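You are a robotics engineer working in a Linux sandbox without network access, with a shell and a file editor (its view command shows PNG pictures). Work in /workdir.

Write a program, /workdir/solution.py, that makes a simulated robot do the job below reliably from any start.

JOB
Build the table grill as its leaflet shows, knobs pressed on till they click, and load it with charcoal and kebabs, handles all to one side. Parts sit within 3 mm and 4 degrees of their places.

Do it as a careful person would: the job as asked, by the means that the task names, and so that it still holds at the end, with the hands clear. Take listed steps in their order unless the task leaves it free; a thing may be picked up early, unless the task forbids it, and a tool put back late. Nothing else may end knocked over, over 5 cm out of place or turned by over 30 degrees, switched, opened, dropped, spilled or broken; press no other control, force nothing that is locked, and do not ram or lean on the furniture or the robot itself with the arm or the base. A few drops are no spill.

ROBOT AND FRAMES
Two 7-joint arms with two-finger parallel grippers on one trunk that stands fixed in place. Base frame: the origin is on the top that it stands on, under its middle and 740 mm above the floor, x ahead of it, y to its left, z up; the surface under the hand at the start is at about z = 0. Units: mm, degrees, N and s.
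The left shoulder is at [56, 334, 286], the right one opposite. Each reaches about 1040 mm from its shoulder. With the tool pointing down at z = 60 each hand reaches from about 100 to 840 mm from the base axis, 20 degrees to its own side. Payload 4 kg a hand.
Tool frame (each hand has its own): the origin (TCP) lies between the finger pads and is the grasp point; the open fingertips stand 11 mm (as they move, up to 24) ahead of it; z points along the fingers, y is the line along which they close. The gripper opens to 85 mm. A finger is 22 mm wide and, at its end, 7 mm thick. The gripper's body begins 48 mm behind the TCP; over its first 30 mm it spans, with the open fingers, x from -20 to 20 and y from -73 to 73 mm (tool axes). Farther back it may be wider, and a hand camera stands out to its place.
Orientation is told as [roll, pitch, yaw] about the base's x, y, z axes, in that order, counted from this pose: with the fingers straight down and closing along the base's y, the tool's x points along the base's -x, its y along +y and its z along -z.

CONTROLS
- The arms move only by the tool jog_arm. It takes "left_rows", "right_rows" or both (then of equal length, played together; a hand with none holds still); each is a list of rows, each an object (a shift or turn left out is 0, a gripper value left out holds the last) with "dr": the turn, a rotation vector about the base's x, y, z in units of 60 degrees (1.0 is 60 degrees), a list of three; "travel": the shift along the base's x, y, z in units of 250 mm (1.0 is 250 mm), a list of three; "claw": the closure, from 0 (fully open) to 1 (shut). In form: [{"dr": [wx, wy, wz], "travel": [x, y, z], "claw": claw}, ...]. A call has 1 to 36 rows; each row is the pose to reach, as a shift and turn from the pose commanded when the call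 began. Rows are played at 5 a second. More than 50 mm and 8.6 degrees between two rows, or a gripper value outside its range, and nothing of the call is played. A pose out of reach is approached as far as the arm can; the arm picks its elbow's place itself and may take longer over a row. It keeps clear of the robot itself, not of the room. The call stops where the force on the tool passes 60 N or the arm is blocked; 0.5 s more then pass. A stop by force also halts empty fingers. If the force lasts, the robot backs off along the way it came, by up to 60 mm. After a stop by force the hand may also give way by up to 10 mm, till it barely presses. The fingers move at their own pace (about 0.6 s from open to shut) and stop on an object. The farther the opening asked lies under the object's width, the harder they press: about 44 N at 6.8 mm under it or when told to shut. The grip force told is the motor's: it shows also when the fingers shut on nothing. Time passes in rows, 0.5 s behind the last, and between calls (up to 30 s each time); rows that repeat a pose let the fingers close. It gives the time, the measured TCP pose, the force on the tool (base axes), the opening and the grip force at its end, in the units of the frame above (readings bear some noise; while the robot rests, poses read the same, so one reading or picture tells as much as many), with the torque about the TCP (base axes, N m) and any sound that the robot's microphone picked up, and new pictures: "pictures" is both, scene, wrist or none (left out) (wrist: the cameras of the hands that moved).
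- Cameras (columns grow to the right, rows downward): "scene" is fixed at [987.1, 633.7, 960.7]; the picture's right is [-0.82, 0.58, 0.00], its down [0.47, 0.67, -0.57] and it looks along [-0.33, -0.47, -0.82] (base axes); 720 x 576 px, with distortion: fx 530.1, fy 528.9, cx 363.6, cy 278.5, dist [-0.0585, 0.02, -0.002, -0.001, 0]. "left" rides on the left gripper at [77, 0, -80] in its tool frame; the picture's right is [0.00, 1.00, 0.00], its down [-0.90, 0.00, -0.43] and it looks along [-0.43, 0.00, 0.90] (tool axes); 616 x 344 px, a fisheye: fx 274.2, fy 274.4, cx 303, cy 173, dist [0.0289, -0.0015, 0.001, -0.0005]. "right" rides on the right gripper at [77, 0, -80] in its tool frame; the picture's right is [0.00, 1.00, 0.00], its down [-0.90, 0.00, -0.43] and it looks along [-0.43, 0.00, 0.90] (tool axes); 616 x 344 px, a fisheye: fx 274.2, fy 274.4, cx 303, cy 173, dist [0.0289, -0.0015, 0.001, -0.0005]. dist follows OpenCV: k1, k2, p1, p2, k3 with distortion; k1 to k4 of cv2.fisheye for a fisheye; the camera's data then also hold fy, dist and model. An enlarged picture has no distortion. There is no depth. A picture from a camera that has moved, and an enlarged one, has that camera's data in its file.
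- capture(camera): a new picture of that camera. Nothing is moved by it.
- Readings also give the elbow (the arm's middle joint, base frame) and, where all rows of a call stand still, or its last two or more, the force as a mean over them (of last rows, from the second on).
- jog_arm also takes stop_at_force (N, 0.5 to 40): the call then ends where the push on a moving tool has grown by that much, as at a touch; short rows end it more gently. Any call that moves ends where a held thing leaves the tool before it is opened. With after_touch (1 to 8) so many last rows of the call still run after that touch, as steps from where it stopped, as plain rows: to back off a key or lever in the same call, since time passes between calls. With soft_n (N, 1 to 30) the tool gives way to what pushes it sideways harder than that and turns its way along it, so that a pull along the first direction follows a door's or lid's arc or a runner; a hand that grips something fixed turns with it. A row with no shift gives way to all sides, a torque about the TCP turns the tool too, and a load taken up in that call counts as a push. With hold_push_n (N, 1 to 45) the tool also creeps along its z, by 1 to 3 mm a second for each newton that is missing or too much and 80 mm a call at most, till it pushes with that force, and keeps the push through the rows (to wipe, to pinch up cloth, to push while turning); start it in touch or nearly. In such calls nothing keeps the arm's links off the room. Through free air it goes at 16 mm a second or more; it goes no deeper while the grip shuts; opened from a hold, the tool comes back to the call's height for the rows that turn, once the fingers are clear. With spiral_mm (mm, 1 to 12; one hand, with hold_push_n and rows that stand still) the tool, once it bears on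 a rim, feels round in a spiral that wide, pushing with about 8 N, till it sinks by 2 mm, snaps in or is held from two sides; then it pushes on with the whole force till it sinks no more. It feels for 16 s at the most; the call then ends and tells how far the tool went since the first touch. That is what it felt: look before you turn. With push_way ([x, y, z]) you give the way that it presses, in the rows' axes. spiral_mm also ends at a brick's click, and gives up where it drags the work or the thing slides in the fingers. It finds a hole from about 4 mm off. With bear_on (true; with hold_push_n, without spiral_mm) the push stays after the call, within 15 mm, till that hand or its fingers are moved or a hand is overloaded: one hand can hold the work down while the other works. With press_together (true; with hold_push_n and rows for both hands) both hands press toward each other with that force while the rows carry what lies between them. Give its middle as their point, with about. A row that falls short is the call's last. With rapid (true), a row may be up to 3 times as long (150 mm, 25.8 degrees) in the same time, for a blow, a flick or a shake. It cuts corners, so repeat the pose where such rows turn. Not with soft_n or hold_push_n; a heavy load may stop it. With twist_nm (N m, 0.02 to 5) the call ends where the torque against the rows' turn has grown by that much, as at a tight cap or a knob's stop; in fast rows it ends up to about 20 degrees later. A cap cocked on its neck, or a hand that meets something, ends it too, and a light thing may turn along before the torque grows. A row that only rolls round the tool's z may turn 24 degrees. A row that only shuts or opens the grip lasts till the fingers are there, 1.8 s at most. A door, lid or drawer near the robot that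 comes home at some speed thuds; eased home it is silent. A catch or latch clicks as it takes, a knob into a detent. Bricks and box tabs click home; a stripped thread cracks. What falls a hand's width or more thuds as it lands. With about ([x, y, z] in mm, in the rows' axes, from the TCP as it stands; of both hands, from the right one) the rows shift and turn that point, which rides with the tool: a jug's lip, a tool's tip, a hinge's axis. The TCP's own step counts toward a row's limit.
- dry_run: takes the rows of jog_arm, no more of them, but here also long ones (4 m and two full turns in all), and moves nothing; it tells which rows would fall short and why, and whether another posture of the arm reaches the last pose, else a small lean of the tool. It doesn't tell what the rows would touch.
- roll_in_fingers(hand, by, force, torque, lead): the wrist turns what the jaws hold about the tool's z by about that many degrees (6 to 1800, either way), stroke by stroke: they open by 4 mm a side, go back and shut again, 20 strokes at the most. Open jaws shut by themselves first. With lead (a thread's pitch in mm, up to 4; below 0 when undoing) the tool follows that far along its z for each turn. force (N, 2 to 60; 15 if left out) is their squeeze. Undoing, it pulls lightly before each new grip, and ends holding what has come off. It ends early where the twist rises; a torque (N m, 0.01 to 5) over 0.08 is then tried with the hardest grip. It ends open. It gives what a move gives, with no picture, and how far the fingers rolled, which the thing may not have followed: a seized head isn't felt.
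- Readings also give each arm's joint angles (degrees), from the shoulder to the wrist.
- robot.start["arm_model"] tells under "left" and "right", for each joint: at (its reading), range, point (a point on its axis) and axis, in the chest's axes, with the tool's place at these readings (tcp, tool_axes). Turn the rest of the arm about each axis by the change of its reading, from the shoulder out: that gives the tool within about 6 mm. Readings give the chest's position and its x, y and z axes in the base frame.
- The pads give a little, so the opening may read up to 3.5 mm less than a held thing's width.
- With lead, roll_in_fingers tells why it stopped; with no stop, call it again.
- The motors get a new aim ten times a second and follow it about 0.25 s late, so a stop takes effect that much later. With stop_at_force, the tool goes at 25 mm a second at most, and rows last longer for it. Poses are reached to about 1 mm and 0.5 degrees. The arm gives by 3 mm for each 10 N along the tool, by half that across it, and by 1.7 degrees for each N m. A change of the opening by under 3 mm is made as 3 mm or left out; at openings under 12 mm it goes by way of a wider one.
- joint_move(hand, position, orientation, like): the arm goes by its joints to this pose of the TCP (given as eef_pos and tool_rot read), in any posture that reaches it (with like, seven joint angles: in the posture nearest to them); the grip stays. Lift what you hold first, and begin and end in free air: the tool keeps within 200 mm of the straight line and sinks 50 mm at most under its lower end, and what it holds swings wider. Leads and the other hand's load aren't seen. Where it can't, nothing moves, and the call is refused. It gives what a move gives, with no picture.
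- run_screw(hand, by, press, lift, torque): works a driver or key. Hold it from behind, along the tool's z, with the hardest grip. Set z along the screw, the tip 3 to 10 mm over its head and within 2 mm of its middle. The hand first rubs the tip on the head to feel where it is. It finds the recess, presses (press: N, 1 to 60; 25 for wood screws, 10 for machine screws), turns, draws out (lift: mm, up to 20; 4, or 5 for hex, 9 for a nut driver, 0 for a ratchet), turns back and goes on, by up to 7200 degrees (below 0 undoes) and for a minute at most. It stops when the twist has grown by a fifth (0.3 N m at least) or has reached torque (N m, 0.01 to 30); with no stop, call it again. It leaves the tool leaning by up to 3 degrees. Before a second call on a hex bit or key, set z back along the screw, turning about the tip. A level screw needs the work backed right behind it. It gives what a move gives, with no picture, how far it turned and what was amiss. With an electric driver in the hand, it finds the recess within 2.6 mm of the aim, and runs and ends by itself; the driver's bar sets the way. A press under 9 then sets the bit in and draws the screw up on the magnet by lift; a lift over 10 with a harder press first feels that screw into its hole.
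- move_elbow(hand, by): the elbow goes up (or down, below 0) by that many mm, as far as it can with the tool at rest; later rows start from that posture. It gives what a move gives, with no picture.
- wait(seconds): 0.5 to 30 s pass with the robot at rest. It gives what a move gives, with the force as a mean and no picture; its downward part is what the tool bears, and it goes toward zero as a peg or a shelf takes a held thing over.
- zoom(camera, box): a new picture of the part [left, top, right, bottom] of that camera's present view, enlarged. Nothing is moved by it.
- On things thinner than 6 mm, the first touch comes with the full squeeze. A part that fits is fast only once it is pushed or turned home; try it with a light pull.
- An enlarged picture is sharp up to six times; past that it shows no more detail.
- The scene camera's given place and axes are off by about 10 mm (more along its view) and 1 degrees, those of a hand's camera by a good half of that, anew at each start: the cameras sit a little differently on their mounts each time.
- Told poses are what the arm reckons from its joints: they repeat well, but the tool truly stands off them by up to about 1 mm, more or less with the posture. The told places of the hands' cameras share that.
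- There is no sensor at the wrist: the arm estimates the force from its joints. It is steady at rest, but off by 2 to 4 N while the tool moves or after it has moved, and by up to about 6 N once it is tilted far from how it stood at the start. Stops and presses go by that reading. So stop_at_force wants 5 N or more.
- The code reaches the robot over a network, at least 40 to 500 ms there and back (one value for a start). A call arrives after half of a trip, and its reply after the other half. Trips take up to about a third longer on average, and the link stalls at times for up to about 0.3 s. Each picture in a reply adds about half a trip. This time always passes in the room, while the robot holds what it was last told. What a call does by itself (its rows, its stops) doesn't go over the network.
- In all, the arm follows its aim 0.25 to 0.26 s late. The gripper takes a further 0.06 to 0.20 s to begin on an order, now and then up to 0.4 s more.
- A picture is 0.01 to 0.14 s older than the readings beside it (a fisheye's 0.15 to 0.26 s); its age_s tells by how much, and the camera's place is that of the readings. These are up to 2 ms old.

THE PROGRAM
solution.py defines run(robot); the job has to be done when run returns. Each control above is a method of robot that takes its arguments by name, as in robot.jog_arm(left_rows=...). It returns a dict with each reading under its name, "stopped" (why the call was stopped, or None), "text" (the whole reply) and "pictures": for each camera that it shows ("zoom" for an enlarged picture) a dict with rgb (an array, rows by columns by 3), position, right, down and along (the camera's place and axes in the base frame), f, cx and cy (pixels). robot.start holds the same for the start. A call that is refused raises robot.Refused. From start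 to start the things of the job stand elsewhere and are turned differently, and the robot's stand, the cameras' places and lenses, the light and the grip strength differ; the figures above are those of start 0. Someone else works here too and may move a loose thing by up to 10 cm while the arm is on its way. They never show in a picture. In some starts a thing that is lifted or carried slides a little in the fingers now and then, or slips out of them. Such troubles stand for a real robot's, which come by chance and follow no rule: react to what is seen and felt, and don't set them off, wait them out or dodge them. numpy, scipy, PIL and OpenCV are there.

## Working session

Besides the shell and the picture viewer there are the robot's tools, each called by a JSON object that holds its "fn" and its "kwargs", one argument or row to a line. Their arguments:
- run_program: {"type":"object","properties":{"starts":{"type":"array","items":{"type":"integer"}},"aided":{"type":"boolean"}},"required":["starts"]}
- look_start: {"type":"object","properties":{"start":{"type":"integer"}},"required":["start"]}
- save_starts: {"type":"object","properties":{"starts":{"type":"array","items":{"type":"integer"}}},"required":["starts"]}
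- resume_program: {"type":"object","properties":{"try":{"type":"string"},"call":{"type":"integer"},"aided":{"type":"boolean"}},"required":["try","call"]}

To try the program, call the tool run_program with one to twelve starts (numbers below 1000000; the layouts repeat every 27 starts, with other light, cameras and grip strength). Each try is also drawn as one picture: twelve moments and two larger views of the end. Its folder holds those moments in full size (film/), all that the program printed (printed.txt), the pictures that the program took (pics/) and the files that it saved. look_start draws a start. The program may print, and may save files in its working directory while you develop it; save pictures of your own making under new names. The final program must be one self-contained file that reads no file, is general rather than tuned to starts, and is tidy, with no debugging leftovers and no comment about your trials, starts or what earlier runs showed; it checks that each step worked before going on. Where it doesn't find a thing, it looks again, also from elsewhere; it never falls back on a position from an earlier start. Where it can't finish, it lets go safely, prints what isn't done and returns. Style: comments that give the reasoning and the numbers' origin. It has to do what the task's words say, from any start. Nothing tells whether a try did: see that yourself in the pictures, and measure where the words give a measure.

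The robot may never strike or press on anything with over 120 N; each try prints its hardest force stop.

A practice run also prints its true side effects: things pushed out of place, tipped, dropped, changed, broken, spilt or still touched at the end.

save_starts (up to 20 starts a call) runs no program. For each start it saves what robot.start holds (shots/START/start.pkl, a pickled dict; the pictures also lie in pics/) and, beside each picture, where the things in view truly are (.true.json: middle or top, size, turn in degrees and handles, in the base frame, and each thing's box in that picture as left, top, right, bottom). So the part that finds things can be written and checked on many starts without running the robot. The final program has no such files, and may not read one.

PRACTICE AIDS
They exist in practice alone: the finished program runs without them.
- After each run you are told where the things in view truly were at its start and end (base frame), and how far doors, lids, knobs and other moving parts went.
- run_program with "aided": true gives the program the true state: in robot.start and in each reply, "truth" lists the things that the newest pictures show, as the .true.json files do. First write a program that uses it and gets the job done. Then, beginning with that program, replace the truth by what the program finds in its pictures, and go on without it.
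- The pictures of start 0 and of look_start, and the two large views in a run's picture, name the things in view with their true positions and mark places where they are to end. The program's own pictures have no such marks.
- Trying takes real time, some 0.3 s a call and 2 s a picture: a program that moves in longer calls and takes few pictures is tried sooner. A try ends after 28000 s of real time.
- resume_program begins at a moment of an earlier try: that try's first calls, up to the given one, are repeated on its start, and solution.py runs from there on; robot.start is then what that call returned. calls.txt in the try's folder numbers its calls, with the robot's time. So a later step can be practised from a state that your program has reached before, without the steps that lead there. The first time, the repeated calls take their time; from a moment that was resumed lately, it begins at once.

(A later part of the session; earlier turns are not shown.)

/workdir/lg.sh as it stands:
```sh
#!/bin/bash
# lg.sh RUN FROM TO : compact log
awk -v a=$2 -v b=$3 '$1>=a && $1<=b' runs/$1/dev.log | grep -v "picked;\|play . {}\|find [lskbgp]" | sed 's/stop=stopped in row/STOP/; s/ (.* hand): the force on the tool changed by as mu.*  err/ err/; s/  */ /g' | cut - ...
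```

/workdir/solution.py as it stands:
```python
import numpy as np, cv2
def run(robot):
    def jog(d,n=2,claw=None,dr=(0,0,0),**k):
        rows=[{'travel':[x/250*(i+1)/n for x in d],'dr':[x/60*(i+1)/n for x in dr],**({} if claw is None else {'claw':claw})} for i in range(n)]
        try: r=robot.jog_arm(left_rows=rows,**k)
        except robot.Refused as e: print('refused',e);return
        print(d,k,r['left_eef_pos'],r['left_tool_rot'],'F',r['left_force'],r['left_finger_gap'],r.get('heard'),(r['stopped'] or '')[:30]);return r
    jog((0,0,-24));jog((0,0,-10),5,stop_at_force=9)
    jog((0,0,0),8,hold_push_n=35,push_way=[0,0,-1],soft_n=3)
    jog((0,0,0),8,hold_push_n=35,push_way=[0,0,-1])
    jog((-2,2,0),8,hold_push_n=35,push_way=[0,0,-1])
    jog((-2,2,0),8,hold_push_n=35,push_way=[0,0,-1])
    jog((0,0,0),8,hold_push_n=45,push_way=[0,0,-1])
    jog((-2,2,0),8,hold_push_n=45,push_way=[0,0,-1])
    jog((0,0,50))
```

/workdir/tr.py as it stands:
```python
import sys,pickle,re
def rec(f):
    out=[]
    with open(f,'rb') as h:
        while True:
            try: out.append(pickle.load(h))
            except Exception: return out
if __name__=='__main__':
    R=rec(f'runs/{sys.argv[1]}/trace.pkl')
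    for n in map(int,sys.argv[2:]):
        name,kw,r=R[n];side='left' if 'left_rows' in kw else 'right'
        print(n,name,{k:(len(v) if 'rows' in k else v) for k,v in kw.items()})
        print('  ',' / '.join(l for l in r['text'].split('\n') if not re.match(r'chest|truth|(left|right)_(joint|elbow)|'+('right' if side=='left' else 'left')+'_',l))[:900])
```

```bash
cd /workdir; for r in runs/01[789]_* runs/024_*; do echo "== $r"; awk '/PICK pan/{f=1} /PICK grate/{f=0} f' $r/dev.log | grep "PICK\|play . \[9\|play . {'stop\|measure\|~ steel\|TROUBLE" | sed 's/stop=stopped in row/STOP/; s/ (.* hand): the force on the tool changed by as mu.*  err/ err/; s/  */ /g' | cut -c1-130 | head -${N:-7} | tail -6; done 2>/dev/null | head -170
```

```text
== runs/017_start10
 55 play r [9.0] err [0.0 0.2 -0.4] F [-0.2 -0.8 1.0] M [2.0 -0.2 0.6] gap 22.4
 58 ~ steel ash pan [536.0 64.0 140.0 89.0 1.0]
 60 measure in hand [-0.7 0.4 0.9 0.3 -0.2 0.1] F [0.4 0.6 -0.4] frame [-0.4 0.2 -0.1 -0.0] 0.83/102 0.86/219 1.00/116 0.90/597 
 61 ~ steel ash pan [537.0 63.0 137.0 89.0 0.0]
 62 ~ steel ash pan [537.0 63.0 29.0 89.0 0.0]
 62 play r [9.0] err [1.0 -0.5 3.1] F [0.8 0.0 3.3] M [0.1 0.3 1.2] gap 2.7
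== runs/017_start11
 57 play r [9.0] err [-0.5 0.8 0.3] F [0.4 -0.4 -0.9] M [1.3 0.7 -0.6] gap 22.1
 60 ~ steel ash pan [552.0 96.0 140.0 87.0 1.0]
 62 measure in hand [-1.3 -0.8 2.0 0.4 -0.2 -0.1] F [0.9 -1.1 -2.3] frame [1.3 -1.0 -0.3 -0.0] 0.91/138 0.97/184 0.86/119 0.89/584
 63 ~ steel ash pan [554.0 97.0 137.0 87.0 0.0]
 64 ~ steel ash pan [555.0 97.0 29.0 87.0 0.0]
 64 play r [9.0] err [0.5 -0.5 2.4] F [1.4 0.9 0.7] M [-0.1 2.8 -0.1] gap 2.7
== runs/017_start4
 59 play r [9.0] err [-0.1 0.3 0.0] F [0.0 -2.1 0.6] M [1.4 -0.6 -1.2] gap 21.6
 62 ~ steel ash pan [548.0 74.0 140.0 85.0 1.0]
 64 measure in hand [-1.2 -0.3 1.8 0.4 -0.0 -0.1] F [-0.4 -1.1 -1.6] frame [1.0 -1.4 0.1 0.0] 0.92/101 0.76/199 0.98/119 0.91/580 
 65 ~ steel ash pan [551.0 75.0 136.0 85.0 0.0]
 66 ~ steel ash pan [551.0 75.0 28.0 84.0 0.0]
 66 play r [9.0] err [0.0 -0.4 1.8] F [-2.1 -3.0 3.0] M [-0.8 -1.3 -0.7] gap 2.9
== runs/017_start5
 59 play r [9.0] err [-0.1 -0.4 0.3] F [-0.5 -0.8 0.0] M [1.8 -2.3 1.0] gap 22.1
 62 ~ steel ash pan [549.0 92.0 140.0 90.0 0.0]
 64 measure in hand [-0.4 -0.5 2.1 0.5 -0.1 -0.0] F [1.2 -0.4 -4.2] frame [1.7 0.0 -0.2 0.0] 0.92/144 0.94/225 0.88/124 0.89/577 
 65 ~ steel ash pan [550.0 94.0 137.0 90.0 0.0]
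 66 ~ steel ash pan [550.0 94.0 28.0 90.0 0.0]
 66 play r [9.0] err [0.4 -0.1 1.0] F [0.4 -0.2 1.9] M [-0.4 -0.1 0.0] gap 2.9
== runs/017_start6
 57 play r [9.0] err [-0.4 0.3 -0.2] F [-0.1 -1.0 -0.3] M [2.0 0.0 0.2] gap 22.5
 60 ~ steel ash pan [552.0 81.0 140.0 90.0 1.0]
 62 measure in hand [0.8 -1.1 2.4 0.6 -0.2 -0.0] F [0.7 -0.8 -1.7] frame [-1.2 2.9 -0.4 0.1] 1.00/105 0.99/245 1.00/137 0.90/608 
 63 ~ steel ash pan [550.0 80.0 137.0 90.0 0.0]
 64 ~ steel ash pan [550.0 81.0 28.0 90.0 0.0]
 64 play r [9.0] err [-0.1 0.6 1.3] F [1.6 -1.3 0.1] M [1.6 2.9 -0.3] gap 2.8
== runs/017_start7
 55 play r [9.0] err [-0.7 -0.1 -0.1] F [-0.6 1.5 2.1] M [-3.4 -2.4 1.0] gap 21.9
 58 ~ steel ash pan [556.0 63.0 140.0 89.0 0.0]
 60 measure in hand [-0.8 -0.7 1.6 0.6 -0.1 -0.0] F [-0.1 0.2 -1.2] frame [-0.6 2.8 -0.1 0.1] 0.99/81 0.99/184 0.98/134 0.88/607 
 62 ~ steel ash pan [554.0 63.0 29.0 90.0 0.0]
 62 play r [9.0] err [-0.2 0.0 1.7] F [-0.2 2.5 3.6] M [-2.5 1.7 1.6] gap 2.7
 66 measure SEATED [-0.5 -0.5 0.2 -0.0 0.1 -0.3] TRUE [0.0 0.0 0.0] (meas [-0.5 -0.5 0.2]) tilt 0 frame [0.6 0.4 -0.8 -0.1] 1.00/1
== runs/017_start8
 57 play r [9.0] err [-0.2 -0.1 0.1] F [-0.8 -1.4 -1.6] M [3.1 -1.5 1.0] gap 21.6
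 60 ~ steel ash pan [562.0 107.0 141.0 90.0 0.0]
 62 measure in hand [0.2 -0.4 1.0 0.1 -0.1 -0.1] F [-0.4 -2.4 -2.3] frame [1.3 -2.2 -0.5 0.0] 0.93/143 0.95/159 0.99/128 0.88/565 
 63 ~ steel ash pan [565.0 108.0 137.0 90.0 0.0]
 64 ~ steel ash pan [565.0 109.0 29.0 90.0 0.0]
 64 play r [9.0] err [0.2 0.5 2.2] F [-0.1 -2.2 2.9] M [2.4 2.9 1.8] gap 2.8
== runs/017_start9
 55 play r [9.0] err [-0.1 -0.4 -0.1] F [0.4 -0.3 -0.1] M [0.7 2.9 0.3] gap 22.4
 58 ~ steel ash pan [583.0 101.0 139.0 -91.0 1.0]
 60 measure in hand [0.6 -0.3 2.0 0.4 0.2 -0.2] F [-0.4 -0.6 -2.2] frame [-1.3 1.8 -0.5 0.0] 0.89/80 0.95/195 0.99/120 0.91/585 
 61 ~ steel ash pan [581.0 98.0 136.0 -91.0 0.0]
 62 ~ steel ash pan [582.0 98.0 28.0 -91.0 0.0]
 62 play r [9.0] err [0.3 -0.2 1.9] F [-1.1 -0.6 3.0] M [-2.1 0.0 1.4] gap 2.7
== runs/018_start12
 57 play r [9.0] err [0.2 0.0 -0.2] F [0.0 -0.2 0.6] M [1.2 0.2 0.3] gap 22.3 G 0
 60 ~ steel ash pan [559.0 103.0 139.0 92.0 1.0]
 62 measure in hand [0.7 -0.3 2.2 0.4 0.1 -0.0] F [0.4 0.4 -1.6] frame [-1.4 -3.7 0.5 -0.1] 0.95/146 0.95/152 0.94/124 0.89/569 
 63 ~ steel ash pan [564.0 101.0 136.0 91.0 0.0]
 64 ~ steel ash pan [564.0 101.0 28.0 91.0 0.0]
 64 play r [9.0] err [0.4 0.4 1.4] F [0.0 0.1 2.7] M [-1.4 2.3 0.2] gap 2.9 G 32
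== runs/018_start13
 55 play r [9.0] err [-0.3 0.1 0.4] F [-0.4 1.2 -1.6] M [-1.3 -1.0 1.0] gap 22.2 G 0
 58 ~ steel ash pan [530.0 81.0 140.0 96.0 0.0]
 60 measure in hand [0.1 -0.3 1.9 0.3 -0.2 -0.1] F [-0.3 1.0 -0.3] frame [-1.4 -2.9 -0.6 0.0] 0.97/103 0.95/155 0.97/131 0.91/570 
 61 ~ steel ash pan [534.0 80.0 136.0 96.0 0.0]
 62 ~ steel ash pan [534.0 81.0 28.0 96.0 0.0]
 62 play r [9.0] err [0.5 0.1 1.6] F [-0.7 1.8 -0.2] M [-5.1 0.9 0.0] gap 2.7 G 38
== runs/018_start14
 58 play r [9.0] err [-0.4 0.5 -0.0] F [-0.9 -0.1 1.0] M [-0.2 -1.3 1.8] gap 22.1 G 0
 61 ~ steel ash pan [545.0 62.0 140.0 86.0 1.0]
 63 measure in hand [-0.6 -0.9 1.5 0.3 0.1 0.0] F [-0.3 -0.3 -2.9] frame [2.0 -2.1 0.5 -0.0] 0.93/103 0.96/105 0.96/115 0.92/570 
 64 ~ steel ash pan [549.0 65.0 137.0 86.0 0.0]
 65 ~ steel ash pan [549.0 65.0 29.0 86.0 0.0]
 65 play r [9.0] err [-0.3 0.5 1.9] F [0.9 -0.5 2.5] M [0.3 0.6 2.0] gap 2.7 G 32
== runs/018_start15
 54 play r [9.0] err [-0.1 0.7 0.2] F [0.9 -0.2 1.7] M [0.2 -0.3 -0.1] gap 22.4 G 0
 57 ~ steel ash pan [546.0 80.0 140.0 90.0 1.0]
 59 measure in hand [-0.5 -0.4 1.6 0.3 -0.2 -0.2] F [0.4 0.3 -1.6] frame [-0.3 -3.2 0.5 -0.0] 0.94/104 0.96/157 0.99/119 0.88/582 
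 60 ~ steel ash pan [550.0 80.0 136.0 90.0 0.0]
 61 ~ steel ash pan [550.0 80.0 29.0 90.0 0.0]
 61 play r [9.0] err [0.2 -0.1 1.8] F [-2.1 -1.3 5.1] M [0.3 -2.2 -0.8] gap 2.8 G 25
== runs/018_start16
 59 play r [9.0] err [-0.2 -0.2 0.5] F [1.3 1.5 1.8] M [-3.0 0.9 0.3] gap 22.4 G 0
 62 ~ steel ash pan [549.0 64.0 139.0 89.0 1.0]
 64 measure in hand [-0.4 -0.2 1.6 0.3 0.2 0.0] F [0.3 1.7 -1.9] frame [-1.8 -1.4 1.3 0.1] 0.92/102 0.86/263 1.00/121 0.90/582 
 65 ~ steel ash pan [552.0 62.0 137.0 89.0 0.0]
 66 ~ steel ash pan [551.0 62.0 28.0 89.0 0.0]
 66 play r [9.0] err [0.3 -0.3 1.4] F [0.0 0.6 3.4] M [-4.1 1.2 0.8] gap 2.7 G 30
== runs/018_start17
 55 play r [9.0] err [0.0 -0.3 -0.2] F [-0.7 0.4 1.2] M [-0.1 -2.2 1.1] gap 22.4 G 0
 58 ~ steel ash pan [710.0 -228.0 10.0 95.0 0.0]
 58 TROUBLE in drive the right arm was stopped: stopped in row 4 (right hand): the held thing left the tool; the commanded pose is
 80 PICK pan right [708.5 -228.2 0.0 | -84.1 0.0] lean 6 w 1.6 cpu 49
 84 play r [9.0] err [-0.1 -0.2 -0.1] F [0.7 -0.2 0.3] M [0.8 -0.8 -0.4] gap 22.4 G 0
 87 ~ steel ash pan [538.0 95.0 141.0 -90.0 1.0]
== runs/018_start18
 55 play r [9.0] err [-0.3 -0.3 0.2] F [0.5 2.1 2.8] M [-2.2 3.0 0.7] gap 21.8 G 0
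 58 ~ steel ash pan [717.0 -220.0 10.0 98.0 0.0]
 58 TROUBLE in drive the right arm was stopped: stopped in row 4 (right hand): the held thing left the tool; the commanded pose is
 78 PICK pan right [715.9 -219.5 0.0 | 97.6 0.0] lean 0 w 1.6 cpu 49
 81 play r [9.0] err [-0.1 -0.5 0.1] F [-0.3 2.1 2.1] M [-1.7 0.2 -0.4] gap 21.4 G 0
 84 TROUBLE in drive the right arm was stopped: stopped in row 6 (right hand): the held thing left the tool; the commanded pose is
== runs/018_start19
 56 play r [9.0] err [-0.5 -0.4 0.2] F [1.3 0.5 0.2] M [-1.2 3.1 0.8] gap 22.1 G 0
 59 ~ steel ash pan [744.0 -240.0 10.0 87.0 0.0]
 59 TROUBLE in drive the right arm was stopped: stopped in row 5 (right hand): the held thing left the tool; the commanded pose is
 79 TROUBLE in next_move no hand can bring a pan to its place 0.72/40 0.95/40 0.75/40 0.78/40 0.89
 98 TROUBLE in next_move no hand can bring a pan to its place 1.00/42 0.95/40 0.93/40 0.95/40 0.97
119 TROUBLE in next_move no hand can bring a pan to its place 0.79/42 0.97/40 1.00/40 1.00/40 0.87
== runs/018_start7
 55 play r [9.0] err [-0.3 0.1 0.1] F [0.4 1.2 1.9] M [-1.6 1.3 0.2] gap 21.9 G 0
 58 ~ steel ash pan [556.0 63.0 140.0 90.0 0.0]
 60 measure in hand [-0.5 -1.0 2.1 0.5 -0.2 0.0] F [-0.1 1.3 -1.0] frame [-0.3 3.3 -0.4 0.1] 0.96/81 0.99/195 1.00/134 0.88/607 
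 61 ~ steel ash pan [553.0 63.0 138.0 90.0 0.0]
 62 ~ steel ash pan [554.0 63.0 28.0 90.0 0.0]
 62 play r [9.0] err [0.6 -0.3 1.3] F [-0.2 1.1 1.7] M [-2.6 0.8 0.4] gap 2.7 G 33
== runs/018_start8
 57 play r [9.0] err [-0.3 -0.5 0.1] F [-0.3 -1.8 -0.4] M [3.1 -0.4 2.2] gap 21.6 G 0
 60 ~ steel ash pan [562.0 107.0 141.0 90.0 0.0]
 62 measure in hand [-0.1 -0.6 1.6 0.2 0.1 -0.1] F [-1.2 0.1 -2.7] frame [1.3 -2.0 -0.3 0.0] 0.93/143 0.95/184 0.98/128 0.88/565 
 63 ~ steel ash pan [564.0 108.0 137.0 90.0 0.0]
 64 ~ steel ash pan [565.0 109.0 29.0 90.0 0.0]
 64 play r [9.0] err [0.4 0.2 1.8] F [0.7 -0.5 -0.8] M [1.4 0.3 2.3] gap 2.8 G 36
== runs/019_start11
== runs/019_start13
== runs/019_start16
== runs/019_start7
== runs/024_start12
 57 play r [9.0] err [-0.6 0.2 0.5] F [0.9 0.5 1.6] M [0.9 1.2 0.0] gap 22.3 G 0
 60 ~ steel ash pan [563.0 102.0 141.0 91.0 1.0]
 62 measure in hand [-0.2 -0.3 0.3 0.4 0.3 -0.1] F [-0.3 -1.1 -2.1] frame [-0.5 0.1 -0.2 -0.0] 0.94/144 0.82/242 0.95/125 0.88/572
 63 ~ steel ash pan [563.0 101.0 136.0 91.0 0.0]
 64 ~ steel ash pan [564.0 102.0 30.0 91.0 0.0]
 64 play r [9.0] err [0.2 0.9 3.5] F [0.2 -0.4 3.5] M [-0.1 2.2 0.1] gap 2.9 G 31
== runs/024_start18
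 55 play r [9.0] err [-0.6 -0.1 -0.6] F [-0.1 1.3 2.8] M [-3.0 0.8 -0.2] gap 21.8 G 0
 58 ~ steel ash pan [549.0 81.0 141.0 90.0 0.0]
 60 measure in hand [0.3 -0.3 0.6 0.3 -0.1 -0.1] F [2.2 1.5 -2.0] frame [-0.3 0.4 -0.1 0.0] 1.00/103 0.92/256 0.94/125 0.90/600 
 61 ~ steel ash pan [549.0 79.0 137.0 90.0 0.0]
 62 ~ steel ash pan [549.0 79.0 30.0 90.0 0.0]
 62 play r [9.0] err [-0.2 -0.2 3.2] F [-0.7 -0.7 4.1] M [-0.3 2.7 -1.5] gap 2.7 G 35
== runs/024_start19
 56 play r [9.0] err [0.4 -0.2 0.2] F [0.8 0.3 1.1] M [0.7 1.6 0.4] gap 22.1 G 0
 59 ~ steel ash pan [482.0 74.0 141.0 -104.0 1.0]
 61 measure in hand [-1.2 0.7 -0.9 -0.6 -0.5 0.1] F [-0.1 0.5 -2.3] frame [0.0 0.3 0.1 0.0] 0.97/111 0.95/177 1.00/83 0.93/450 
 62 ~ steel ash pan [482.0 75.0 136.0 -104.0 1.0]
 63 ~ steel ash pan [482.0 75.0 31.0 -104.0 1.0]
 63 play r [9.0] err [0.9 0.2 5.2] F [-1.6 -2.8 5.9] M [1.3 1.0 0.0] gap 2.6 G 30
== runs/024_start7
 55 play r [9.0] err [-0.2 -0.2 0.1] F [0.3 1.0 1.9] M [-1.6 1.1 0.3] gap 21.9 G 0
 58 ~ steel ash pan [554.0 63.0 141.0 90.0 1.0]
 60 measure in hand [0.7 -1.4 0.4 0.1 -0.2 -0.1] F [-0.1 -0.2 -0.7] frame [-0.2 0.5 -0.1 0.1] 0.99/74 0.99/109 0.99/122 0.86/608 
 61 ~ steel ash pan [553.0 63.0 137.0 90.0 0.0]
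 62 ~ steel ash pan [554.0 63.0 31.0 90.0 0.0]
 62 play r [9.0] err [-0.1 0.5 4.0] F [-1.1 0.4 7.4] M [-3.1 0.5 -0.6] gap 2.7 G 33
```

```bash
cd /workdir; ./lg.sh 024_start19 50 135 170 | grep -v "locate\|suggest"
```

```text
 50 calibrated [481.1 74.4 -0.0 | 75.9 0.0] ['[0.6 -0.8 2.2]', '[-0.6 0.8 1.8]']
 52 leaflet ['[346.3 80.2 0.0 | 0.6 0.0]']
 52 PICK pan right [774.7 -239.5 0.0 | 89.2 0.0] lean 6 / 6 w 1.6 cpu 29
 56 play r [9.0] err [0.4 -0.2 0.2] F [0.8 0.3 1.1] M [0.7 1.6 0.4] gap 22.1 G 0
 58 to [0.0 0.0 18.0 | 180.0 0.0]
 59 ~ steel ash pan [482.0 74.0 141.0 -104.0 1.0]
 61 measure in hand [-1.2 0.7 -0.9 -0.6 -0.5 0.1] F [-0.1 0.5 -2.3] frame [0.0 0.3 0.1 0.0] 0.97/111 0.95/177 1.00/83 0.93/450 
 62 ~ steel ash pan [482.0 75.0 136.0 -104.0 1.0]
 63 ~ steel ash pan [482.0 75.0 31.0 -104.0 1.0]
 63 play r [9.0] err [0.9 0.2 5.2] F [-1.6 -2.8 5.9] M [1.3 1.0 0.0] gap 2.6 G 30
 64 play r [9.0] err [0.9 0.2 5.2] F [-1.7 -2.9 5.8] M [1.4 0.9 -0.1] gap 2.6 G 31
 67 measure in hand [0.7 0.2 -0.4 0.0 -0.0 -0.2] F [0.3 -0.6 -0.8] frame [0.1 0.0 -0.3 -0.0] 0.93/91 0.97/184 1.00/84 0.94/450 
 69 play r [9.0] STOP 35 err [0.3 -0.4 5.8] F [1.3 0.6 -1.8] M [-0.4 2.1 0.9] gap 2.6 G 30
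 70 play r [9.0] STOP 4 err [0.6 -0.4 5.8] F [1.4 0.8 -2.2] M [-0.1 1.7 1.1] gap 2.6 G 31
 73 measure in hand [0.4 0.2 0.2 0.0 0.0 -0.1] F [-0.7 1.3 -1.5] frame [0.3 -0.2 0.0 0.0] 0.96/91 0.99/202 1.00/85 0.94/450 
 75 play r [9.0] STOP 35 err [0.6 0.5 5.5] F [-0.4 -0.3 -1.0] M [0.9 -2.6 0.4] gap 2.6 G 30
 76 play r [9.0] STOP 4 err [0.6 0.7 5.6] F [-0.7 -0.2 -1.1] M [2.1 -2.9 0.5] gap 2.6 G 31
 79 measure in hand [-0.0 0.2 0.9 0.3 0.6 -0.2] F [1.2 -0.1 -1.6] frame [0.1 -0.2 0.3 0.0] 0.96/92 0.83/214 1.00/85 0.94/451 
 81 play r [9.0] err [0.3 0.2 4.3] F [-0.4 -1.3 5.2] M [0.0 1.7 -0.4] gap 2.6 G 31
 82 play r [9.0] err [0.3 0.2 4.3] F [-0.4 -1.3 5.1] M [-0.1 1.8 -0.4] gap 2.6 G 30
 85 measure in hand [0.1 -0.2 0.2 -0.0 0.1 -0.0] F [-0.4 -1.3 -1.4] frame [-0.4 0.4 -0.4 -0.0] 0.93/92 0.98/182 1.00/84 0.94/450 
 87 play r [9.0] STOP 35 err [-0.3 0.2 4.6] F [1.1 -0.1 -1.5] M [0.9 0.8 1.2] gap 2.6 G 30
 88 play r [9.0] STOP 4 err [-0.0 0.1 4.5] F [1.0 0.0 -1.5] M [0.4 0.7 1.1] gap 2.6 G 31
 91 measure in hand [-0.1 -0.1 0.3 0.2 0.1 0.0] F [-0.2 0.2 -2.1] frame [0.0 -0.0 0.2 -0.0] 0.96/92 0.97/192 1.00/84 0.94/451 
 93 play r [9.0] err [0.5 0.3 3.9] F [-1.1 -1.6 5.5] M [0.7 0.6 1.5] gap 2.6 G 30
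 94 play r [9.0] err [0.5 0.3 3.9] F [-1.2 -1.8 5.4] M [1.0 0.6 1.5] gap 2.6 G 31
 94 TROUBLE in seat a pan doesn't go into its place 0.96/92 0.97/192 1.00/84 0.94/451 0.93
 95 down at [781.7 -241.5 0.0 | 89.4 0.0]
 96 ~ steel ash pan [781.0 -239.0 70.0 90.0 1.0]
 97 play r [9.0] err [-0.1 -0.1 1.0] F [0.6 -0.3 0.3] M [-2.4 2.5 -0.2] gap 2.6 G 30
120 frame again [0.0 -0.0 0.0 -0.0 0.0 -0.0] 0.86
130 inspect True pan [781.6 -241.1 0.0 | 89.8 0.0] -> [783.1 -240.5 -0.4 | 90.1 0.7] 0.65/144 0.97/144 0.74/144 tone 0.94 merits [596] cpu 43
130 PICK pan right [783.1 -240.5 -0.4 | 90.1 0.7] lean 12 / 12 w 1.6 cpu 43
133 play r [9.0] err [0.7 -0.1 0.8] F [-0.3 -1.3 2.7] M [0.6 0.4 -0.1] gap 21.4 G 0
135 to [0.0 0.0 18.0 | 0.0 0.0]
```

```bash
cd /workdir; python - <<'E'
import cv2,numpy as np
from tr import rec
R=rec('runs/024_start19/trace.pkl')
out=[]
for n in range(18,52):
    name,kw,r=R[n]
    if name=='zoom':
        im=cv2.imdecode(r['pictures']['zoom']['rgb'],1)[:,:,::-1];print(n,kw['camera'],im.shape)
        out.append(cv2.resize((255*(im/255.)**.55).astype(np.uint8),(800,int(800*im.shape[0]/im.shape[1]))))
H=max(o.shape[0] for o in out);out=[np.pad(o,((0,H-o.shape[0]),(0,0),(0,0))) for o in out]
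cv2.imwrite('view/v.png',np.hstack([out[1],out[-1]]))
E
```

```text
22 right (616, 616, 3)
25 right (616, 616, 3)
28 right (616, 616, 3)
31 right (616, 616, 3)
33 right (616, 616, 3)
36 left (616, 616, 3)
39 left (616, 616, 3)
42 left (616, 616, 3)
45 left (616, 616, 3)
47 left (616, 616, 3)
50 scene (579, 720, 3)
51 scene (579, 720, 3)
```

View /workdir/view/v.png

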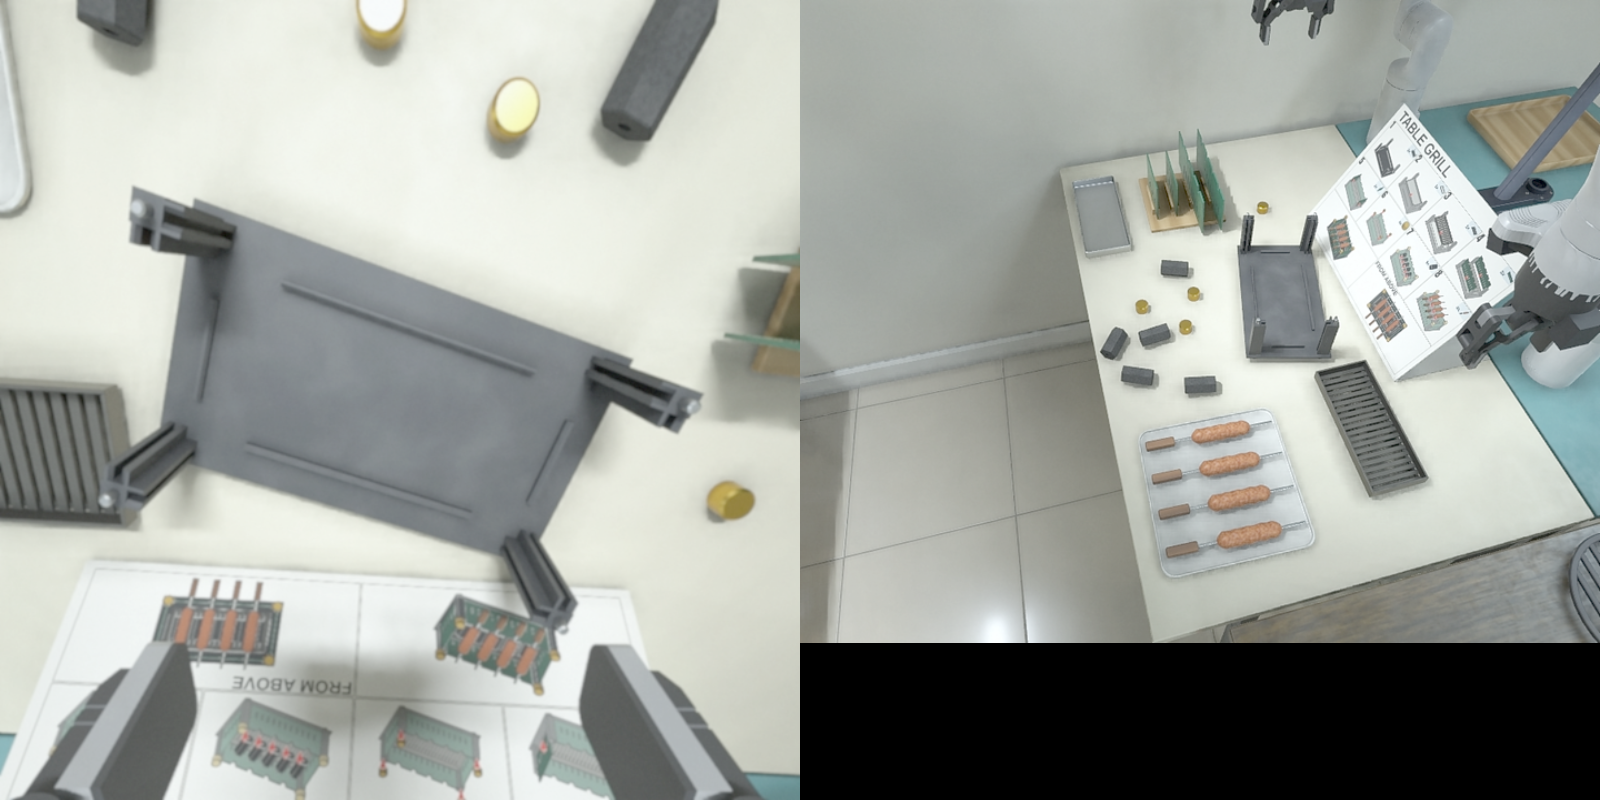

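```bash
cd /workdir; cat src/e_calibrate.py src/b_vision.py; grep -h "calibrated" runs/01[78]*/dev.log runs/02*/dev.log | head -30
```

```text
# ----------------------------------------------------------------------------
# Calibration. The cameras sit up to about 10 mm and 1 degree off their told
# places, and the walls have only 1 mm of play in their slots.
# ----------------------------------------------------------------------------
OPEN_PADS = Shape(pads(FULL_GAP), 1.5)


def seen_by(picture, shape, place, screens=Solids(), camera_error=lambda x: np.eye(4)):
    """The sight of a shape whose pose in the room is place(x)."""
    view = inverse(picture.pose)
    return Sight(picture, shape, lambda x: inverse(camera_error(x)) @ view @ place(x),
                 (picture.robot + screens).at(view))


def pad_sight(picture, camera_error):
    view = inverse(MOUNT @ picture.camera.correction)
    return Sight(picture, OPEN_PADS, lambda x: inverse(camera_error(x)) @ view)


def align_with_pads(camera, pictures):
    """Find roughly where a hand's camera sits, by the open pads. They alone stay sharp in
    the mean of pictures from several places. Along its view it may be far off."""
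    mean, found = copy.copy(pictures[0]), []
    mean.smooth = np.mean([p.smooth for p in pictures], 0)
    for along in range(-30, 31, 5):
        camera.correction, unknowns = pose(z=along), Unknowns()
        mount = unknowns.add((6, 6, 3), 0)
        fit = Fit([pad_sight(mean, mount)], unknowns.sigma)
        found.append((fit.support * fit.count, camera.correction @ mount(fit.x)))
    camera.correction = max(found, key=lambda f: f[0])[1]


def calibrate_hand(camera, of_pads, of_frame, frame):
    """Correct a hand camera's mount finely, and return the frame's pose as this hand sees it.

    The open pads tie the camera to the tool; the frame, which must come out the same
    from all sides, fixes its angles."""
    for spread in (1.0, 0.2):
        unknowns = Unknowns()
        mount = unknowns.add(2 * spread, 0.7 * spread)
        move = unknowns.add((7 * spread, 7 * spread, 0.5), (0, 0, 3 * spread))
        sights = [pad_sight(of_pads, mount)]
        for picture in of_frame:
            # The arm's own reckoning is off by a few tenths, differently in each posture.
            slack = unknowns.add(0.3, 0.05)
            sights.append(seen_by(picture, SHAPES["frame"], lambda x, T=frame: T @ move(x),
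                                  camera_error=lambda x, s=slack: mount(x) @ s(x)))
        fit = Fit(sights, unknowns.sigma, 3000)
        camera.correction, frame = camera.correction @ mount(fit.x), frame @ move(fit.x)
    return frame, fit


def calibrate_scene(camera, pictures, frame):
    """Correct the scene camera on the frame, in the whole view and then enlarged."""
    camera.correction = np.eye(4)
    for picture, spread in zip(pictures, (1.0, 0.15)):
        unknowns = Unknowns()
        # Turning about the frame, not the camera, keeps the frame still in the picture.
        error = unknowns.add(25 * spread, 0.8)
        fit = Fit([seen_by(picture, SHAPES["frame"], lambda x: frame @ error(x))], unknowns.sigma, 4000)
        camera.correction = inverse(picture.told) @ frame @ inverse(error(fit.x)) @ inverse(frame) @ picture.pose
    return fit


# ----------------------------------------------------------------------------
# Pictures, and the fit of a shape's edges to them.
# ----------------------------------------------------------------------------
class Picture:
    """A picture, the camera that took it, and the robot's solids at that moment.

    A camera's frame has x to the right, y down and z along the view."""

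    def __init__(self, data, camera, robot=Solids()):
        self.smooth = cv2.GaussianBlur(np.asarray(data["rgb"], np.float32), (0, 0), 0.8)
        self.size = np.array(self.smooth.shape[1::-1])
        self.focal = np.array([data["f"], data.get("fy", data["f"])])
        self.centre = np.array([data["cx"], data["cy"]])
        self.model, self.dist = data.get("model"), data.get("dist")
        self.told = from_axes(np.c_[data["right"], data["down"], data["along"]], data["position"])
        self.camera, self.robot = camera, robot

    @property
    def pose(self):
        return shifted(self.told @ self.camera.correction, self.camera.offset)

    def pixels(self, local):
        """Pixels of points given in the camera's frame (OpenCV's lens models)."""
        xy = local[..., :2] / np.maximum(local[..., 2:], 1e-3)
        r2 = np.maximum(np.sum(xy * xy, -1, keepdims=True), 1e-12)
        k = self.dist
        if self.model == "fisheye":
            t = np.arctan(np.sqrt(r2))
            xy = xy * t * np.polyval([*k[::-1], 1], t * t) / np.sqrt(r2)
        elif self.model == "radial":
            r2 = np.minimum(r2, 4)
            xy = (xy * np.polyval([k[4], k[1], k[0], 1], r2) + r2 * [k[3], k[2]]
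                  + 2 * xy * (xy @ [k[3], k[2]])[..., None])
        return self.centre + self.focal * xy

    def project(self, points):
        return self.pixels(apply(inverse(self.pose), points))

    def holds(self, pixels, margin=0):
        return np.all((pixels >= margin) & (pixels <= self.size - 1 - margin), -1)

    def sample(self, pixels, image=None):
        pixels = pixels.astype(np.float32)
        return cv2.remap(self.smooth if image is None else image, pixels[..., 0], pixels[..., 1],
                         cv2.INTER_LINEAR, borderMode=cv2.BORDER_REPLICATE)

    def edge_strength(self, pixels, normals, reach):
        """Colour change across each edge sample, from -reach to reach pixels.

        It is taken relative to the brightness there, so that it is alike in dim
        and bright light and on black parts."""
        across = np.arange(-reach - 1, reach + 2)[None, :, None] * normals[:, None]
        along = normals[:, None, ::-1] * [1, -1]
        strip = sum(self.sample(pixels[:, None] + across + s * along) for s in (-2, 0, 2)) / 3
        change = np.sqrt(np.mean((strip[:, 2:] - strip[:, :-2]) ** 2, -1))
        return change / (np.maximum(strip[:, 2:], strip[:, :-2]).mean(-1) + 40)


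class Sight:
    """One shape in one picture. place(x) is its pose in the camera's frame for the
    unknowns x; screens are solids in that frame which may hide it."""

    FAINT, CLEAR = 0.03, 0.14  # edge strengths: the picture's grain, and a sure edge

    def __init__(self, picture, shape, place, screens=Solids()):
        self.picture, self.shape, self.place, self.screens = picture, shape, place, screens

    def measure(self, x, sigma, most_reach):
        """Look across the edges as placed by x, as far as the spread sigma of x asks for."""
        picture, T = self.picture, self.place(x)
        seen, outline = self.shape.edges_from(inverse(T)[:3, 3])
        points = self.shape.points[seen]
        local = apply(T, points)
        pixels = picture.pixels(local)
        ahead = picture.pixels(apply(T, points + self.shape.tangents[seen])) - pixels
        # An edge seen end-on has no direction in the picture.
        foreshortening = np.linalg.norm(ahead, axis=1) * np.abs(local[:, 2]) / picture.focal[0]
        ok = picture.holds(pixels, 4) & (local[:, 2] > 20) & (foreshortening > 0.15)
        ok &= ~self.screens.hide(local, np.zeros(3))
        self.index, self.outline, self.pixels = seen[ok], outline[ok], pixels[ok]
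        if not ok.any():
            return False
        points, self.normals = points[ok], unit(ahead[ok])[:, ::-1] * [1, -1]
        # The shapes are good to about 0.5 mm, and an edge is found to about a pixel.
        self.tolerance = np.hypot(1.3, 0.5 * picture.focal[0] / local[ok, 2:])
        self.slopes = np.zeros((len(points), len(x)))
        for k in np.flatnonzero(sigma):
            moved = self.place(x + 0.01 * np.eye(len(x))[k])
            if not np.array_equal(moved, T):
                step = picture.pixels(apply(moved, points)) - self.pixels
                self.slopes[:, k] = np.sum(step * self.normals, 1) / 0.01
        spread = np.percentile(np.linalg.norm(self.slopes * sigma, axis=1), 80)
        self.reach, self.width = int(np.clip(2.5 * spread, 5, most_reach)), np.clip(spread / 5, 1.5, 8)
        s = picture.edge_strength(self.pixels, self.normals, self.reach + 1)
        left, mid, right = s[:, :-2], s[:, 1:-1], s[:, 2:]
        # Peaks of the strength, placed between pixels by a parabola. A faint peak
        # beside a strong one is mostly the ringing of the camera's sharpening.
        beside = cv2.dilate(s, np.ones((1, 9), np.uint8))[:, 1:-1]
        peak = (mid >= left) & (mid > right) & (mid > 0.25 * beside)
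        self.peaks = peak * np.clip((mid - self.FAINT) / (self.CLEAR - self.FAINT), 0, 1) ** 0.5
        self.offsets = np.arange(-self.reach, self.reach + 1) + np.clip(
            0.5 * (right - left) / np.maximum(2 * mid - left - right, 1e-6), -0.5, 0.5)
        return True

    def score(self, steps):
        """How many samples would lie on a peak, for each of many steps of the unknowns."""
        o = np.arange(-self.reach, self.reach + 1)
        near = np.exp(-0.5 * ((o[:, None] - o[None]) / self.width) ** 2).astype(np.float32)
        table = np.minimum(self.peaks.astype(np.float32) @ near, 1)
        table = np.pad(table - table.mean(1, keepdims=True), ((0, 0), (1, 1)))
        column = np.clip(np.rint(steps @ self.slopes.T) + self.reach + 1, 0, table.shape[1] - 1)
        return table[np.arange(len(table)), column.astype(int)].sum(1)

    def match(self, step, width):
        """Each sample's offset to the peaks near it after a step, and the weight of that."""
        miss = self.offsets - (self.slopes @ step)[:, None]
        near = self.peaks * np.exp(-0.5 * (miss / width) ** 2)
        total = near.sum(1)
        return (near * miss).sum(1) / (total + 1e-9), np.minimum(total, 1)


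class Unknowns:
    """Pose corrections that are fitted together. Each is a twist with a prior spread."""

    def __init__(self):
        self.sigma = []

    def add(self, shift, angle):
        part = slice(len(self.sigma), len(self.sigma) + 6)
        self.sigma += [*np.broadcast_to(shift, 3), *np.broadcast_to(angle, 3)]
        return lambda x: twist(x[part])


class Fit:
    """The unknowns x, each with a prior spread sigma about 0, that lay the sights' edges
    on the pictures. A random search over the prior comes first, so that a parallel edge
    near by doesn't trap the least squares that follow."""

    def __init__(self, sights, sigma, tries=1500):
        sigma = np.array(sigma, float)
        self.x, self.support, self.count = np.zeros(len(sigma)), 0.0, 0
        self.prior = np.diag(np.maximum(sigma, 1e-6) ** -2)
        self.sights = [s for s in sights if s.measure(self.x, sigma, 60)]
        if not self.sights:
            return
        self.x = self._search(sigma, tries)
        for width in (2.0, 1.2):
            self.sights = [s for s in sights if s.measure(self.x, sigma, 6)]
            step = self._settle(0 * self.x, self.sights, width)[1]
            self.x = self.x + step
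        for sight in self.sights:
            sight.hits = sight.match(step, sight.tolerance)[1] > 0.25
        self.count = sum(s.outline.sum() for s in self.sights)
        self.support = self.support_of(self.sights)

    def support_of(self, sights):
        """The share of these sights' outline samples that lie on an edge."""
        hits = [s.hits[s.outline] for s in sights if s in self.sights]
        return sum(h.sum() for h in hits) / max(sum(map(len, hits)), 1)

    def merit(self):
        """The samples that lie on an edge, less those that don't; it tells rival poses apart."""
        return sum(2 * s.hits.sum() - len(s.hits) for s in self.sights)

    def support_across(self):
        """The same for the edges that run across a shape. They alone tell where it is lengthwise."""
        hits = [s.hits[np.abs(s.shape.tangents[s.index, 0]) < 0.5] for s in self.sights]
        return (sum(h.sum() for h in hits) + 3) / (sum(map(len, hits)) + 3)  # a few prove nothing

    def _search(self, sigma, tries):
        rng = np.random.default_rng(0)
        steps = rng.normal(size=(tries, len(sigma))) * sigma * rng.uniform(0.2, 1.2, (tries, 1))
        steps[0] = 0
        scores = {sight: sight.score(steps) for sight in self.sights}

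        def best(sights, count, *more):
            starts = [*steps[np.argsort(-sum(scores[s] for s in sights))[:count]], *more]
            return max((self._settle(step, sights) for step in starts), key=lambda result: result[0])

        # One random step seldom suits all pictures and bodies at once. So each body in
        # each picture also finds its own best step, and these are weighed together.
        groups, H, g = {}, self.prior, 0.0
        for sight in self.sights:
            groups.setdefault((sight.picture, sight.slopes.any(0).tobytes()), []).append(sight)
        for group in groups.values():
            _, step, weights = best(group, 4)
            H, g = H + weights, g + weights @ step
        return best(self.sights, 5, np.linalg.solve(H, g))[1]

    def _settle(self, step, sights, first_width=None):
        """Least squares on ever nearer peaks. Gives a score, the step, and the weights behind it."""
        for shrink in (1.5, 1, 1, 0.7, 0.5, 0.35, 0.25, 0.25):
            H, g, score = 0 * self.prior, -self.prior @ (self.x + step), 0.0
            for sight in sights:
                width = max(1.0, (first_width or sight.width) * shrink)
                miss, weight = sight.match(step, width)
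                # Neighbouring samples err alike, so each counts as good to 2 widths only.
                H += sight.slopes.T @ (sight.slopes * weight[:, None]) / (2 * width) ** 2
                g += sight.slopes.T @ (weight * miss) / (2 * width) ** 2
                score += weight.sum()
            step = step + np.linalg.solve(H + self.prior, g)
        return score, step, H


class Camera:
    """One of the robot's cameras, with what its told pose is off by: a correction in
    its own frame, and the offset of the arm that carries it."""

    def __init__(self, robot, name):
        self.robot, self.name = robot, name
        self.correction, self.offset = np.eye(4), np.zeros(3)
        self.lens = Picture(robot.start["pictures"][name], self)

    def take(self, told, points=None):
        """The whole view, or an enlargement of the points if they are in it."""
        if points is not None:
            local = apply(inverse(told @ self.correction), points)
            pixels = self.lens.pixels(local)
            low = np.clip(pixels.min(0) - 8, 0, self.lens.size)
            high = np.clip(pixels.max(0) + 8, 0, self.lens.size)
            if (high - low).min() > 8:
                reply = self.robot.zoom(camera=self.name, box=[*map(float, low), *map(float, high)])
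                return Picture(reply["pictures"]["zoom"], self)
        return Picture(self.robot.capture(camera=self.name)["pictures"][self.name], self)
 50 calibrated [537.0 63.9 -1.2 | 89.3 0.0] ['[-9.5 5.6 -3.0 0.1 0.1 -0.0]', '[-6.8 3.3 0.7 1.0 -0.3 -0.1]', '[-6.5 -1.6 -6.5 0.2 -0.1 -0.8]']
 50 calibrated [554.3 96.7 -1.6 | 87.0 0.0] ['[-5.9 0.6 7.4 0.9 0.3 -0.0]', '[-0.5 2.3 -4.5 -0.5 -0.2 -0.2]', '[-1.8 -7.0 12.1 0.3 0.6 0.2]']
 54 calibrated [550.4 75.2 -1.5 | 84.3 0.0] ['[0.4 3.5 5.5 0.1 0.1 0.1]', '[-1.7 0.9 -6.8 0.4 0.2 0.1]', '[-4.2 2.3 -17.5 0.7 0.1 -0.5]']
 54 calibrated [550.4 93.3 -1.3 | 90.4 0.0] ['[-3.5 -3.4 4.4 -0.5 0.3 -0.2]', '[0.1 -2.6 8.3 -0.3 -0.0 -0.3]', '[-1.7 -1.3 0.7 0.5 0.1 0.9]']
 52 calibrated [550.6 81.1 -1.1 | 90.0 0.0] ['[-3.0 2.6 4.1 -0.5 0.3 -0.2]', '[2.7 -0.8 3.8 -0.2 -0.3 -0.2]', '[-5.1 1.5 -21.4 -0.5 0.2 0.1]']
 50 calibrated [554.7 63.6 -1.6 | 89.7 0.0] ['[5.3 -2.4 -2.3 0.3 0.2 -0.6]', '[3.7 2.2 -0.2 0.2 -0.6 -0.1]', '[-0.3 2.8 1.3 0.4 -0.7 0.1]']
 52 calibrated [564.0 107.1 -0.8 | 89.9 0.0] ['[-0.3 -2.3 10.5 0.3 -0.5 -0.9]', '[-0.8 -2.8 3.0 -0.4 -0.2 0.1]', '[-5.0 2.0 -40.0 0.0 0.6 -1.0]']
 50 calibrated [582.5 100.3 -1.8 | 89.1 0.0] ['[4.5 6.9 -1.6 -0.0 -0.0 0.3]', '[-3.5 3.7 -4.8 0.4 -0.3 -0.4]', '[-0.7 3.6 11.8 -0.2 0.4 0.7]']
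 52 calibrated [560.9 101.6 -2.3 | 91.3 0.0] ['[8.1 1.5 -9.4 -0.4 0.1 -0.2]', '[-0.2 -0.7 -12.7 0.0 0.6 -0.4]', '[-5.2 -7.0 -11.9 0.8 0.5 0.3]']
 50 calibrated [533.0 80.3 -1.4 | 95.9 0.0] ['[-4.8 -0.4 -12.6 -0.6 0.3 -0.5]', '[-1.4 -0.7 -0.3 0.1 -0.5 0.5]', '[6.8 -10.2 7.8 -0.2 1.3 -0.4]']
 52 calibrated [548.1 63.9 -1.7 | 85.7 0.0] ['[3.6 -1.7 -1.6 -0.2 -0.6 -0.6]', '[7.8 0.7 -8.3 -0.1 0.3 0.2]', '[-4.5 3.1 -0.8 1.2 0.2 -0.4]']
 48 calibrated [548.7 79.6 -1.5 | 90.0 0.0] ['[-1.2 0.2 -10.4 -0.1 -0.3 0.1]', '[4.6 -2.1 -9.9 0.4 0.2 -0.4]', '[-4.6 -5.1 7.7 -0.4 -0.1 -0.2]']
 54 calibrated [549.4 63.1 -2.3 | 88.8 0.0] ['[1.8 5.3 -1.7 0.4 0.6 0.5]', '[-4.2 -1.9 -10.8 0.2 -0.0 -0.4]', '[-6.2 0.1 -15.3 0.5 -0.1 0.4]']
 48 calibrated [540.2 95.5 -0.7 | 90.5 0.0] ['[-4.6 -2.0 3.4 -0.2 0.1 -0.1]', '[-2.8 4.2 2.0 0.3 -0.1 -0.1]', '[7.5 -2.7 17.1 1.5 0.4 -0.6]']
 50 calibrated [550.3 80.6 -1.8 | 89.9 0.0] ['[0.7 6.2 -3.6 0.0 0.2 -0.6]', '[-4.5 -1.4 -6.5 0.2 0.1 0.5]', '[-5.5 -1.9 5.6 0.5 0.1 0.5]']
 50 calibrated [480.5 75.3 -2.2 | 75.9 0.0] ['[-3.4 3.4 4.0 -0.3 0.4 0.1]', '[-2.2 -1.1 1.0 -0.2 -0.1 -0.2]', '[1.5 -5.1 9.5 -0.0 -0.1 -0.2]']
 50 calibrated [554.7 63.7 -1.5 | 89.7 0.0] ['[5.4 -2.5 -2.3 0.3 0.2 -0.6]', '[3.7 2.2 -0.2 0.2 -0.6 -0.1]', '[-0.5 2.7 1.1 0.4 -0.7 0.1]']
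 52 calibrated [564.1 107.1 -0.9 | 89.9 0.0] ['[-0.3 -2.3 10.5 0.3 -0.5 -0.9]', '[-0.8 -2.7 3.0 -0.4 -0.2 0.1]', '[-5.1 2.4 -40.0 0.0 0.6 -1.0]']
 52 calibrated [562.9 100.9 -0.0 | 91.3 0.0] ['[1.9 -0.6 2.3]', '[-1.9 0.6 1.9]']
 50 calibrated [549.8 79.5 -0.0 | 89.9 0.0] ['[-0.5 -1.0 1.6]', '[0.5 1.0 1.6]']
 50 calibrated [481.1 74.4 -0.0 | 75.9 0.0] ['[0.6 -0.8 2.2]', '[-0.6 0.8 1.8]']
 50 calibrated [553.3 63.7 -0.0 | 89.6 0.0] ['[-1.5 0.1 1.5]', '[1.5 -0.1 2.3]']
```

```bash
cd /workdir; cat mock.py dv.py | head -60; cat ed.py; cat t40.py | head -40
```

```text
# runs solution.py offline against a recorded trace (replays as long as the calls agree)
import sys,os,runpy
run=os.path.abspath(sys.argv[1]);os.makedirs('/tmp/mock',exist_ok=True);sol=os.path.abspath('solution.py');os.chdir('/tmp/mock')
g={'__name__':'m'};exec(compile(open(sol).read(),sol,'exec'),g)
g['REC']=g['Recorder'](None,run+'/trace.pkl',int(sys.argv[2]) if len(sys.argv)>2 else 99999,False)
try: g['_run'](g['REC'])
except g['EndOfRecord'] as e: print('end of record',e)
from dev import *
import glob,time,os,sys
def src(which='abcdefghijklmnop',g=None):
    for p in sorted(glob.glob('src/*.py')):
        if p[4] in which: exec(compile(open(p).read(),p,'exec'),globals())
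src()
def run(robot): pass
exec(open('dev/trace.py').read())
def bgr(im,gam=.75): return (255*(np.clip(im[:,:,::-1],0,255)/255.)**gam).astype(np.uint8)
def draw(sights,k=1,gam=.7):
    out={}
    for s in sights:
        if id(s.picture) not in out:
            out[id(s.picture)]=cv2.resize(bgr(s.picture.smooth,gam),None,fx=k,fy=k,interpolation=cv2.INTER_CUBIC)
        im=out[id(s.picture)]
        for p,h in zip(s.pixels,getattr(s,'hits',np.ones(len(s.pixels)))):
            cv2.circle(im,tuple(np.round(((p+.5)*k-.5)*16).astype(int)),16,(0,255,0) if h else (0,0,255),-1,cv2.LINE_AA,4)
    return list(out.values())
def survey(n):
    import io,contextlib
    g=dict(globals());exec(open('dev/x2.py').read(),g)
    rec=Recorder(None,f'runs/008_start{n}/trace.pkl',999,False)
    with contextlib.redirect_stdout(io.StringIO()): L,R,sc=g['run'](rec)
    truth=json.load(open(f'shots/{n}/pics/000_scene.true.json'))['things']
    return L,R,sc,g['LOG'],truth
STARTS=[3,7,8,13,15,19,22,23,24,26]
def kind_of(name):
    for k,w in (('frame','frame'),('pan','pan'),('grate','grate'),('long wall','long'),('short wall','short'),('briquette','briq'),('kebab','kebab')):
        if w in name: return k
def true_pose(t):
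    k=kind_of(t['name']);x,y,_=t['centre'];z=t['foot_top_z'][0]
    if k=='kebab': return k,pose(x,y,z,t['yaw']-90)@pose(-19.5)
    if k=='briquette': return k,pose(x,y,z,t['yaw']+90)
    return k,pose(x,y,z,t['yaw'])
def calibrated(n):
    L,R,sc,LOG,truth=survey(n)
    c=pickle.load(open('calib.pkl','rb'))[n]
    L.camera.correction,R.camera.correction,sc.correction=c[:3]
    return L,R,sc,LOG,[true_pose(t) for t in truth if kind_of(t['name'])]
def sub(f,a,b):
    f='src/'+f if '/' not in f else f
    s=open(f).read();assert s.count(a)==1,(f,a,s.count(a));open(f,'w').write(s.replace(a,b))
# old code replays the record; every Fit is also solved by the new Fit, and both are compared
import sys,os,glob,time,numpy as np
run=os.path.abspath('runs/'+sys.argv[1]);d='/tmp/mock'+sys.argv[1];os.makedirs(d,exist_ok=True)
old=''.join(open(p).read() for p in sorted(glob.glob('src_v1/*.py')))+open('dev/trace.py').read()
new={'__name__':'n'};exec(''.join(open(p).read() for p in sorted(glob.glob('src/[ab]_*.py'))),new)
os.chdir(d);g={'__name__':'m'};exec(old,g)
F=g['Fit'];init=F.__init__;T=[0,0];N=[0,0,0]
def both(s,sights,sigma,*a,**k):
    t=time.process_time();init(s,sights,sigma,*a,**k);T[0]+=time.process_time()-t
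    caller=sys._getframe(1).f_code.co_name
    if caller=='fit_shape': caller=sys._getframe(2).f_code.co_name
    if caller in('measure','locate','calibrate_hand','calibrate_scene'):
        t=time.process_time();n=new['Fit']([new['Sight'](x.picture,x.shape,x.place,x.screens) for x in sights],sigma,*a);T[1]+=time.process_time()-t
        N[0]+=1
        if abs(n.support-s.support)>0.02:
            N[1+(n.support<s.support)]+=1;print(sys.argv[1],g['REC'].n,caller,'%.2f -> %.2f'%(s.support,n.support),(n.x-s.x)[:12].round(1))
F.__init__=both
g['REC']=g['Recorder'](None,run+'/trace.pkl',int(sys.argv[2]) if len(sys.argv)>2 else 99999,False)
try: g['_run'](g['REC'])
except g['EndOfRecord'] as e: print('end of record',e)
print(N,T)
```

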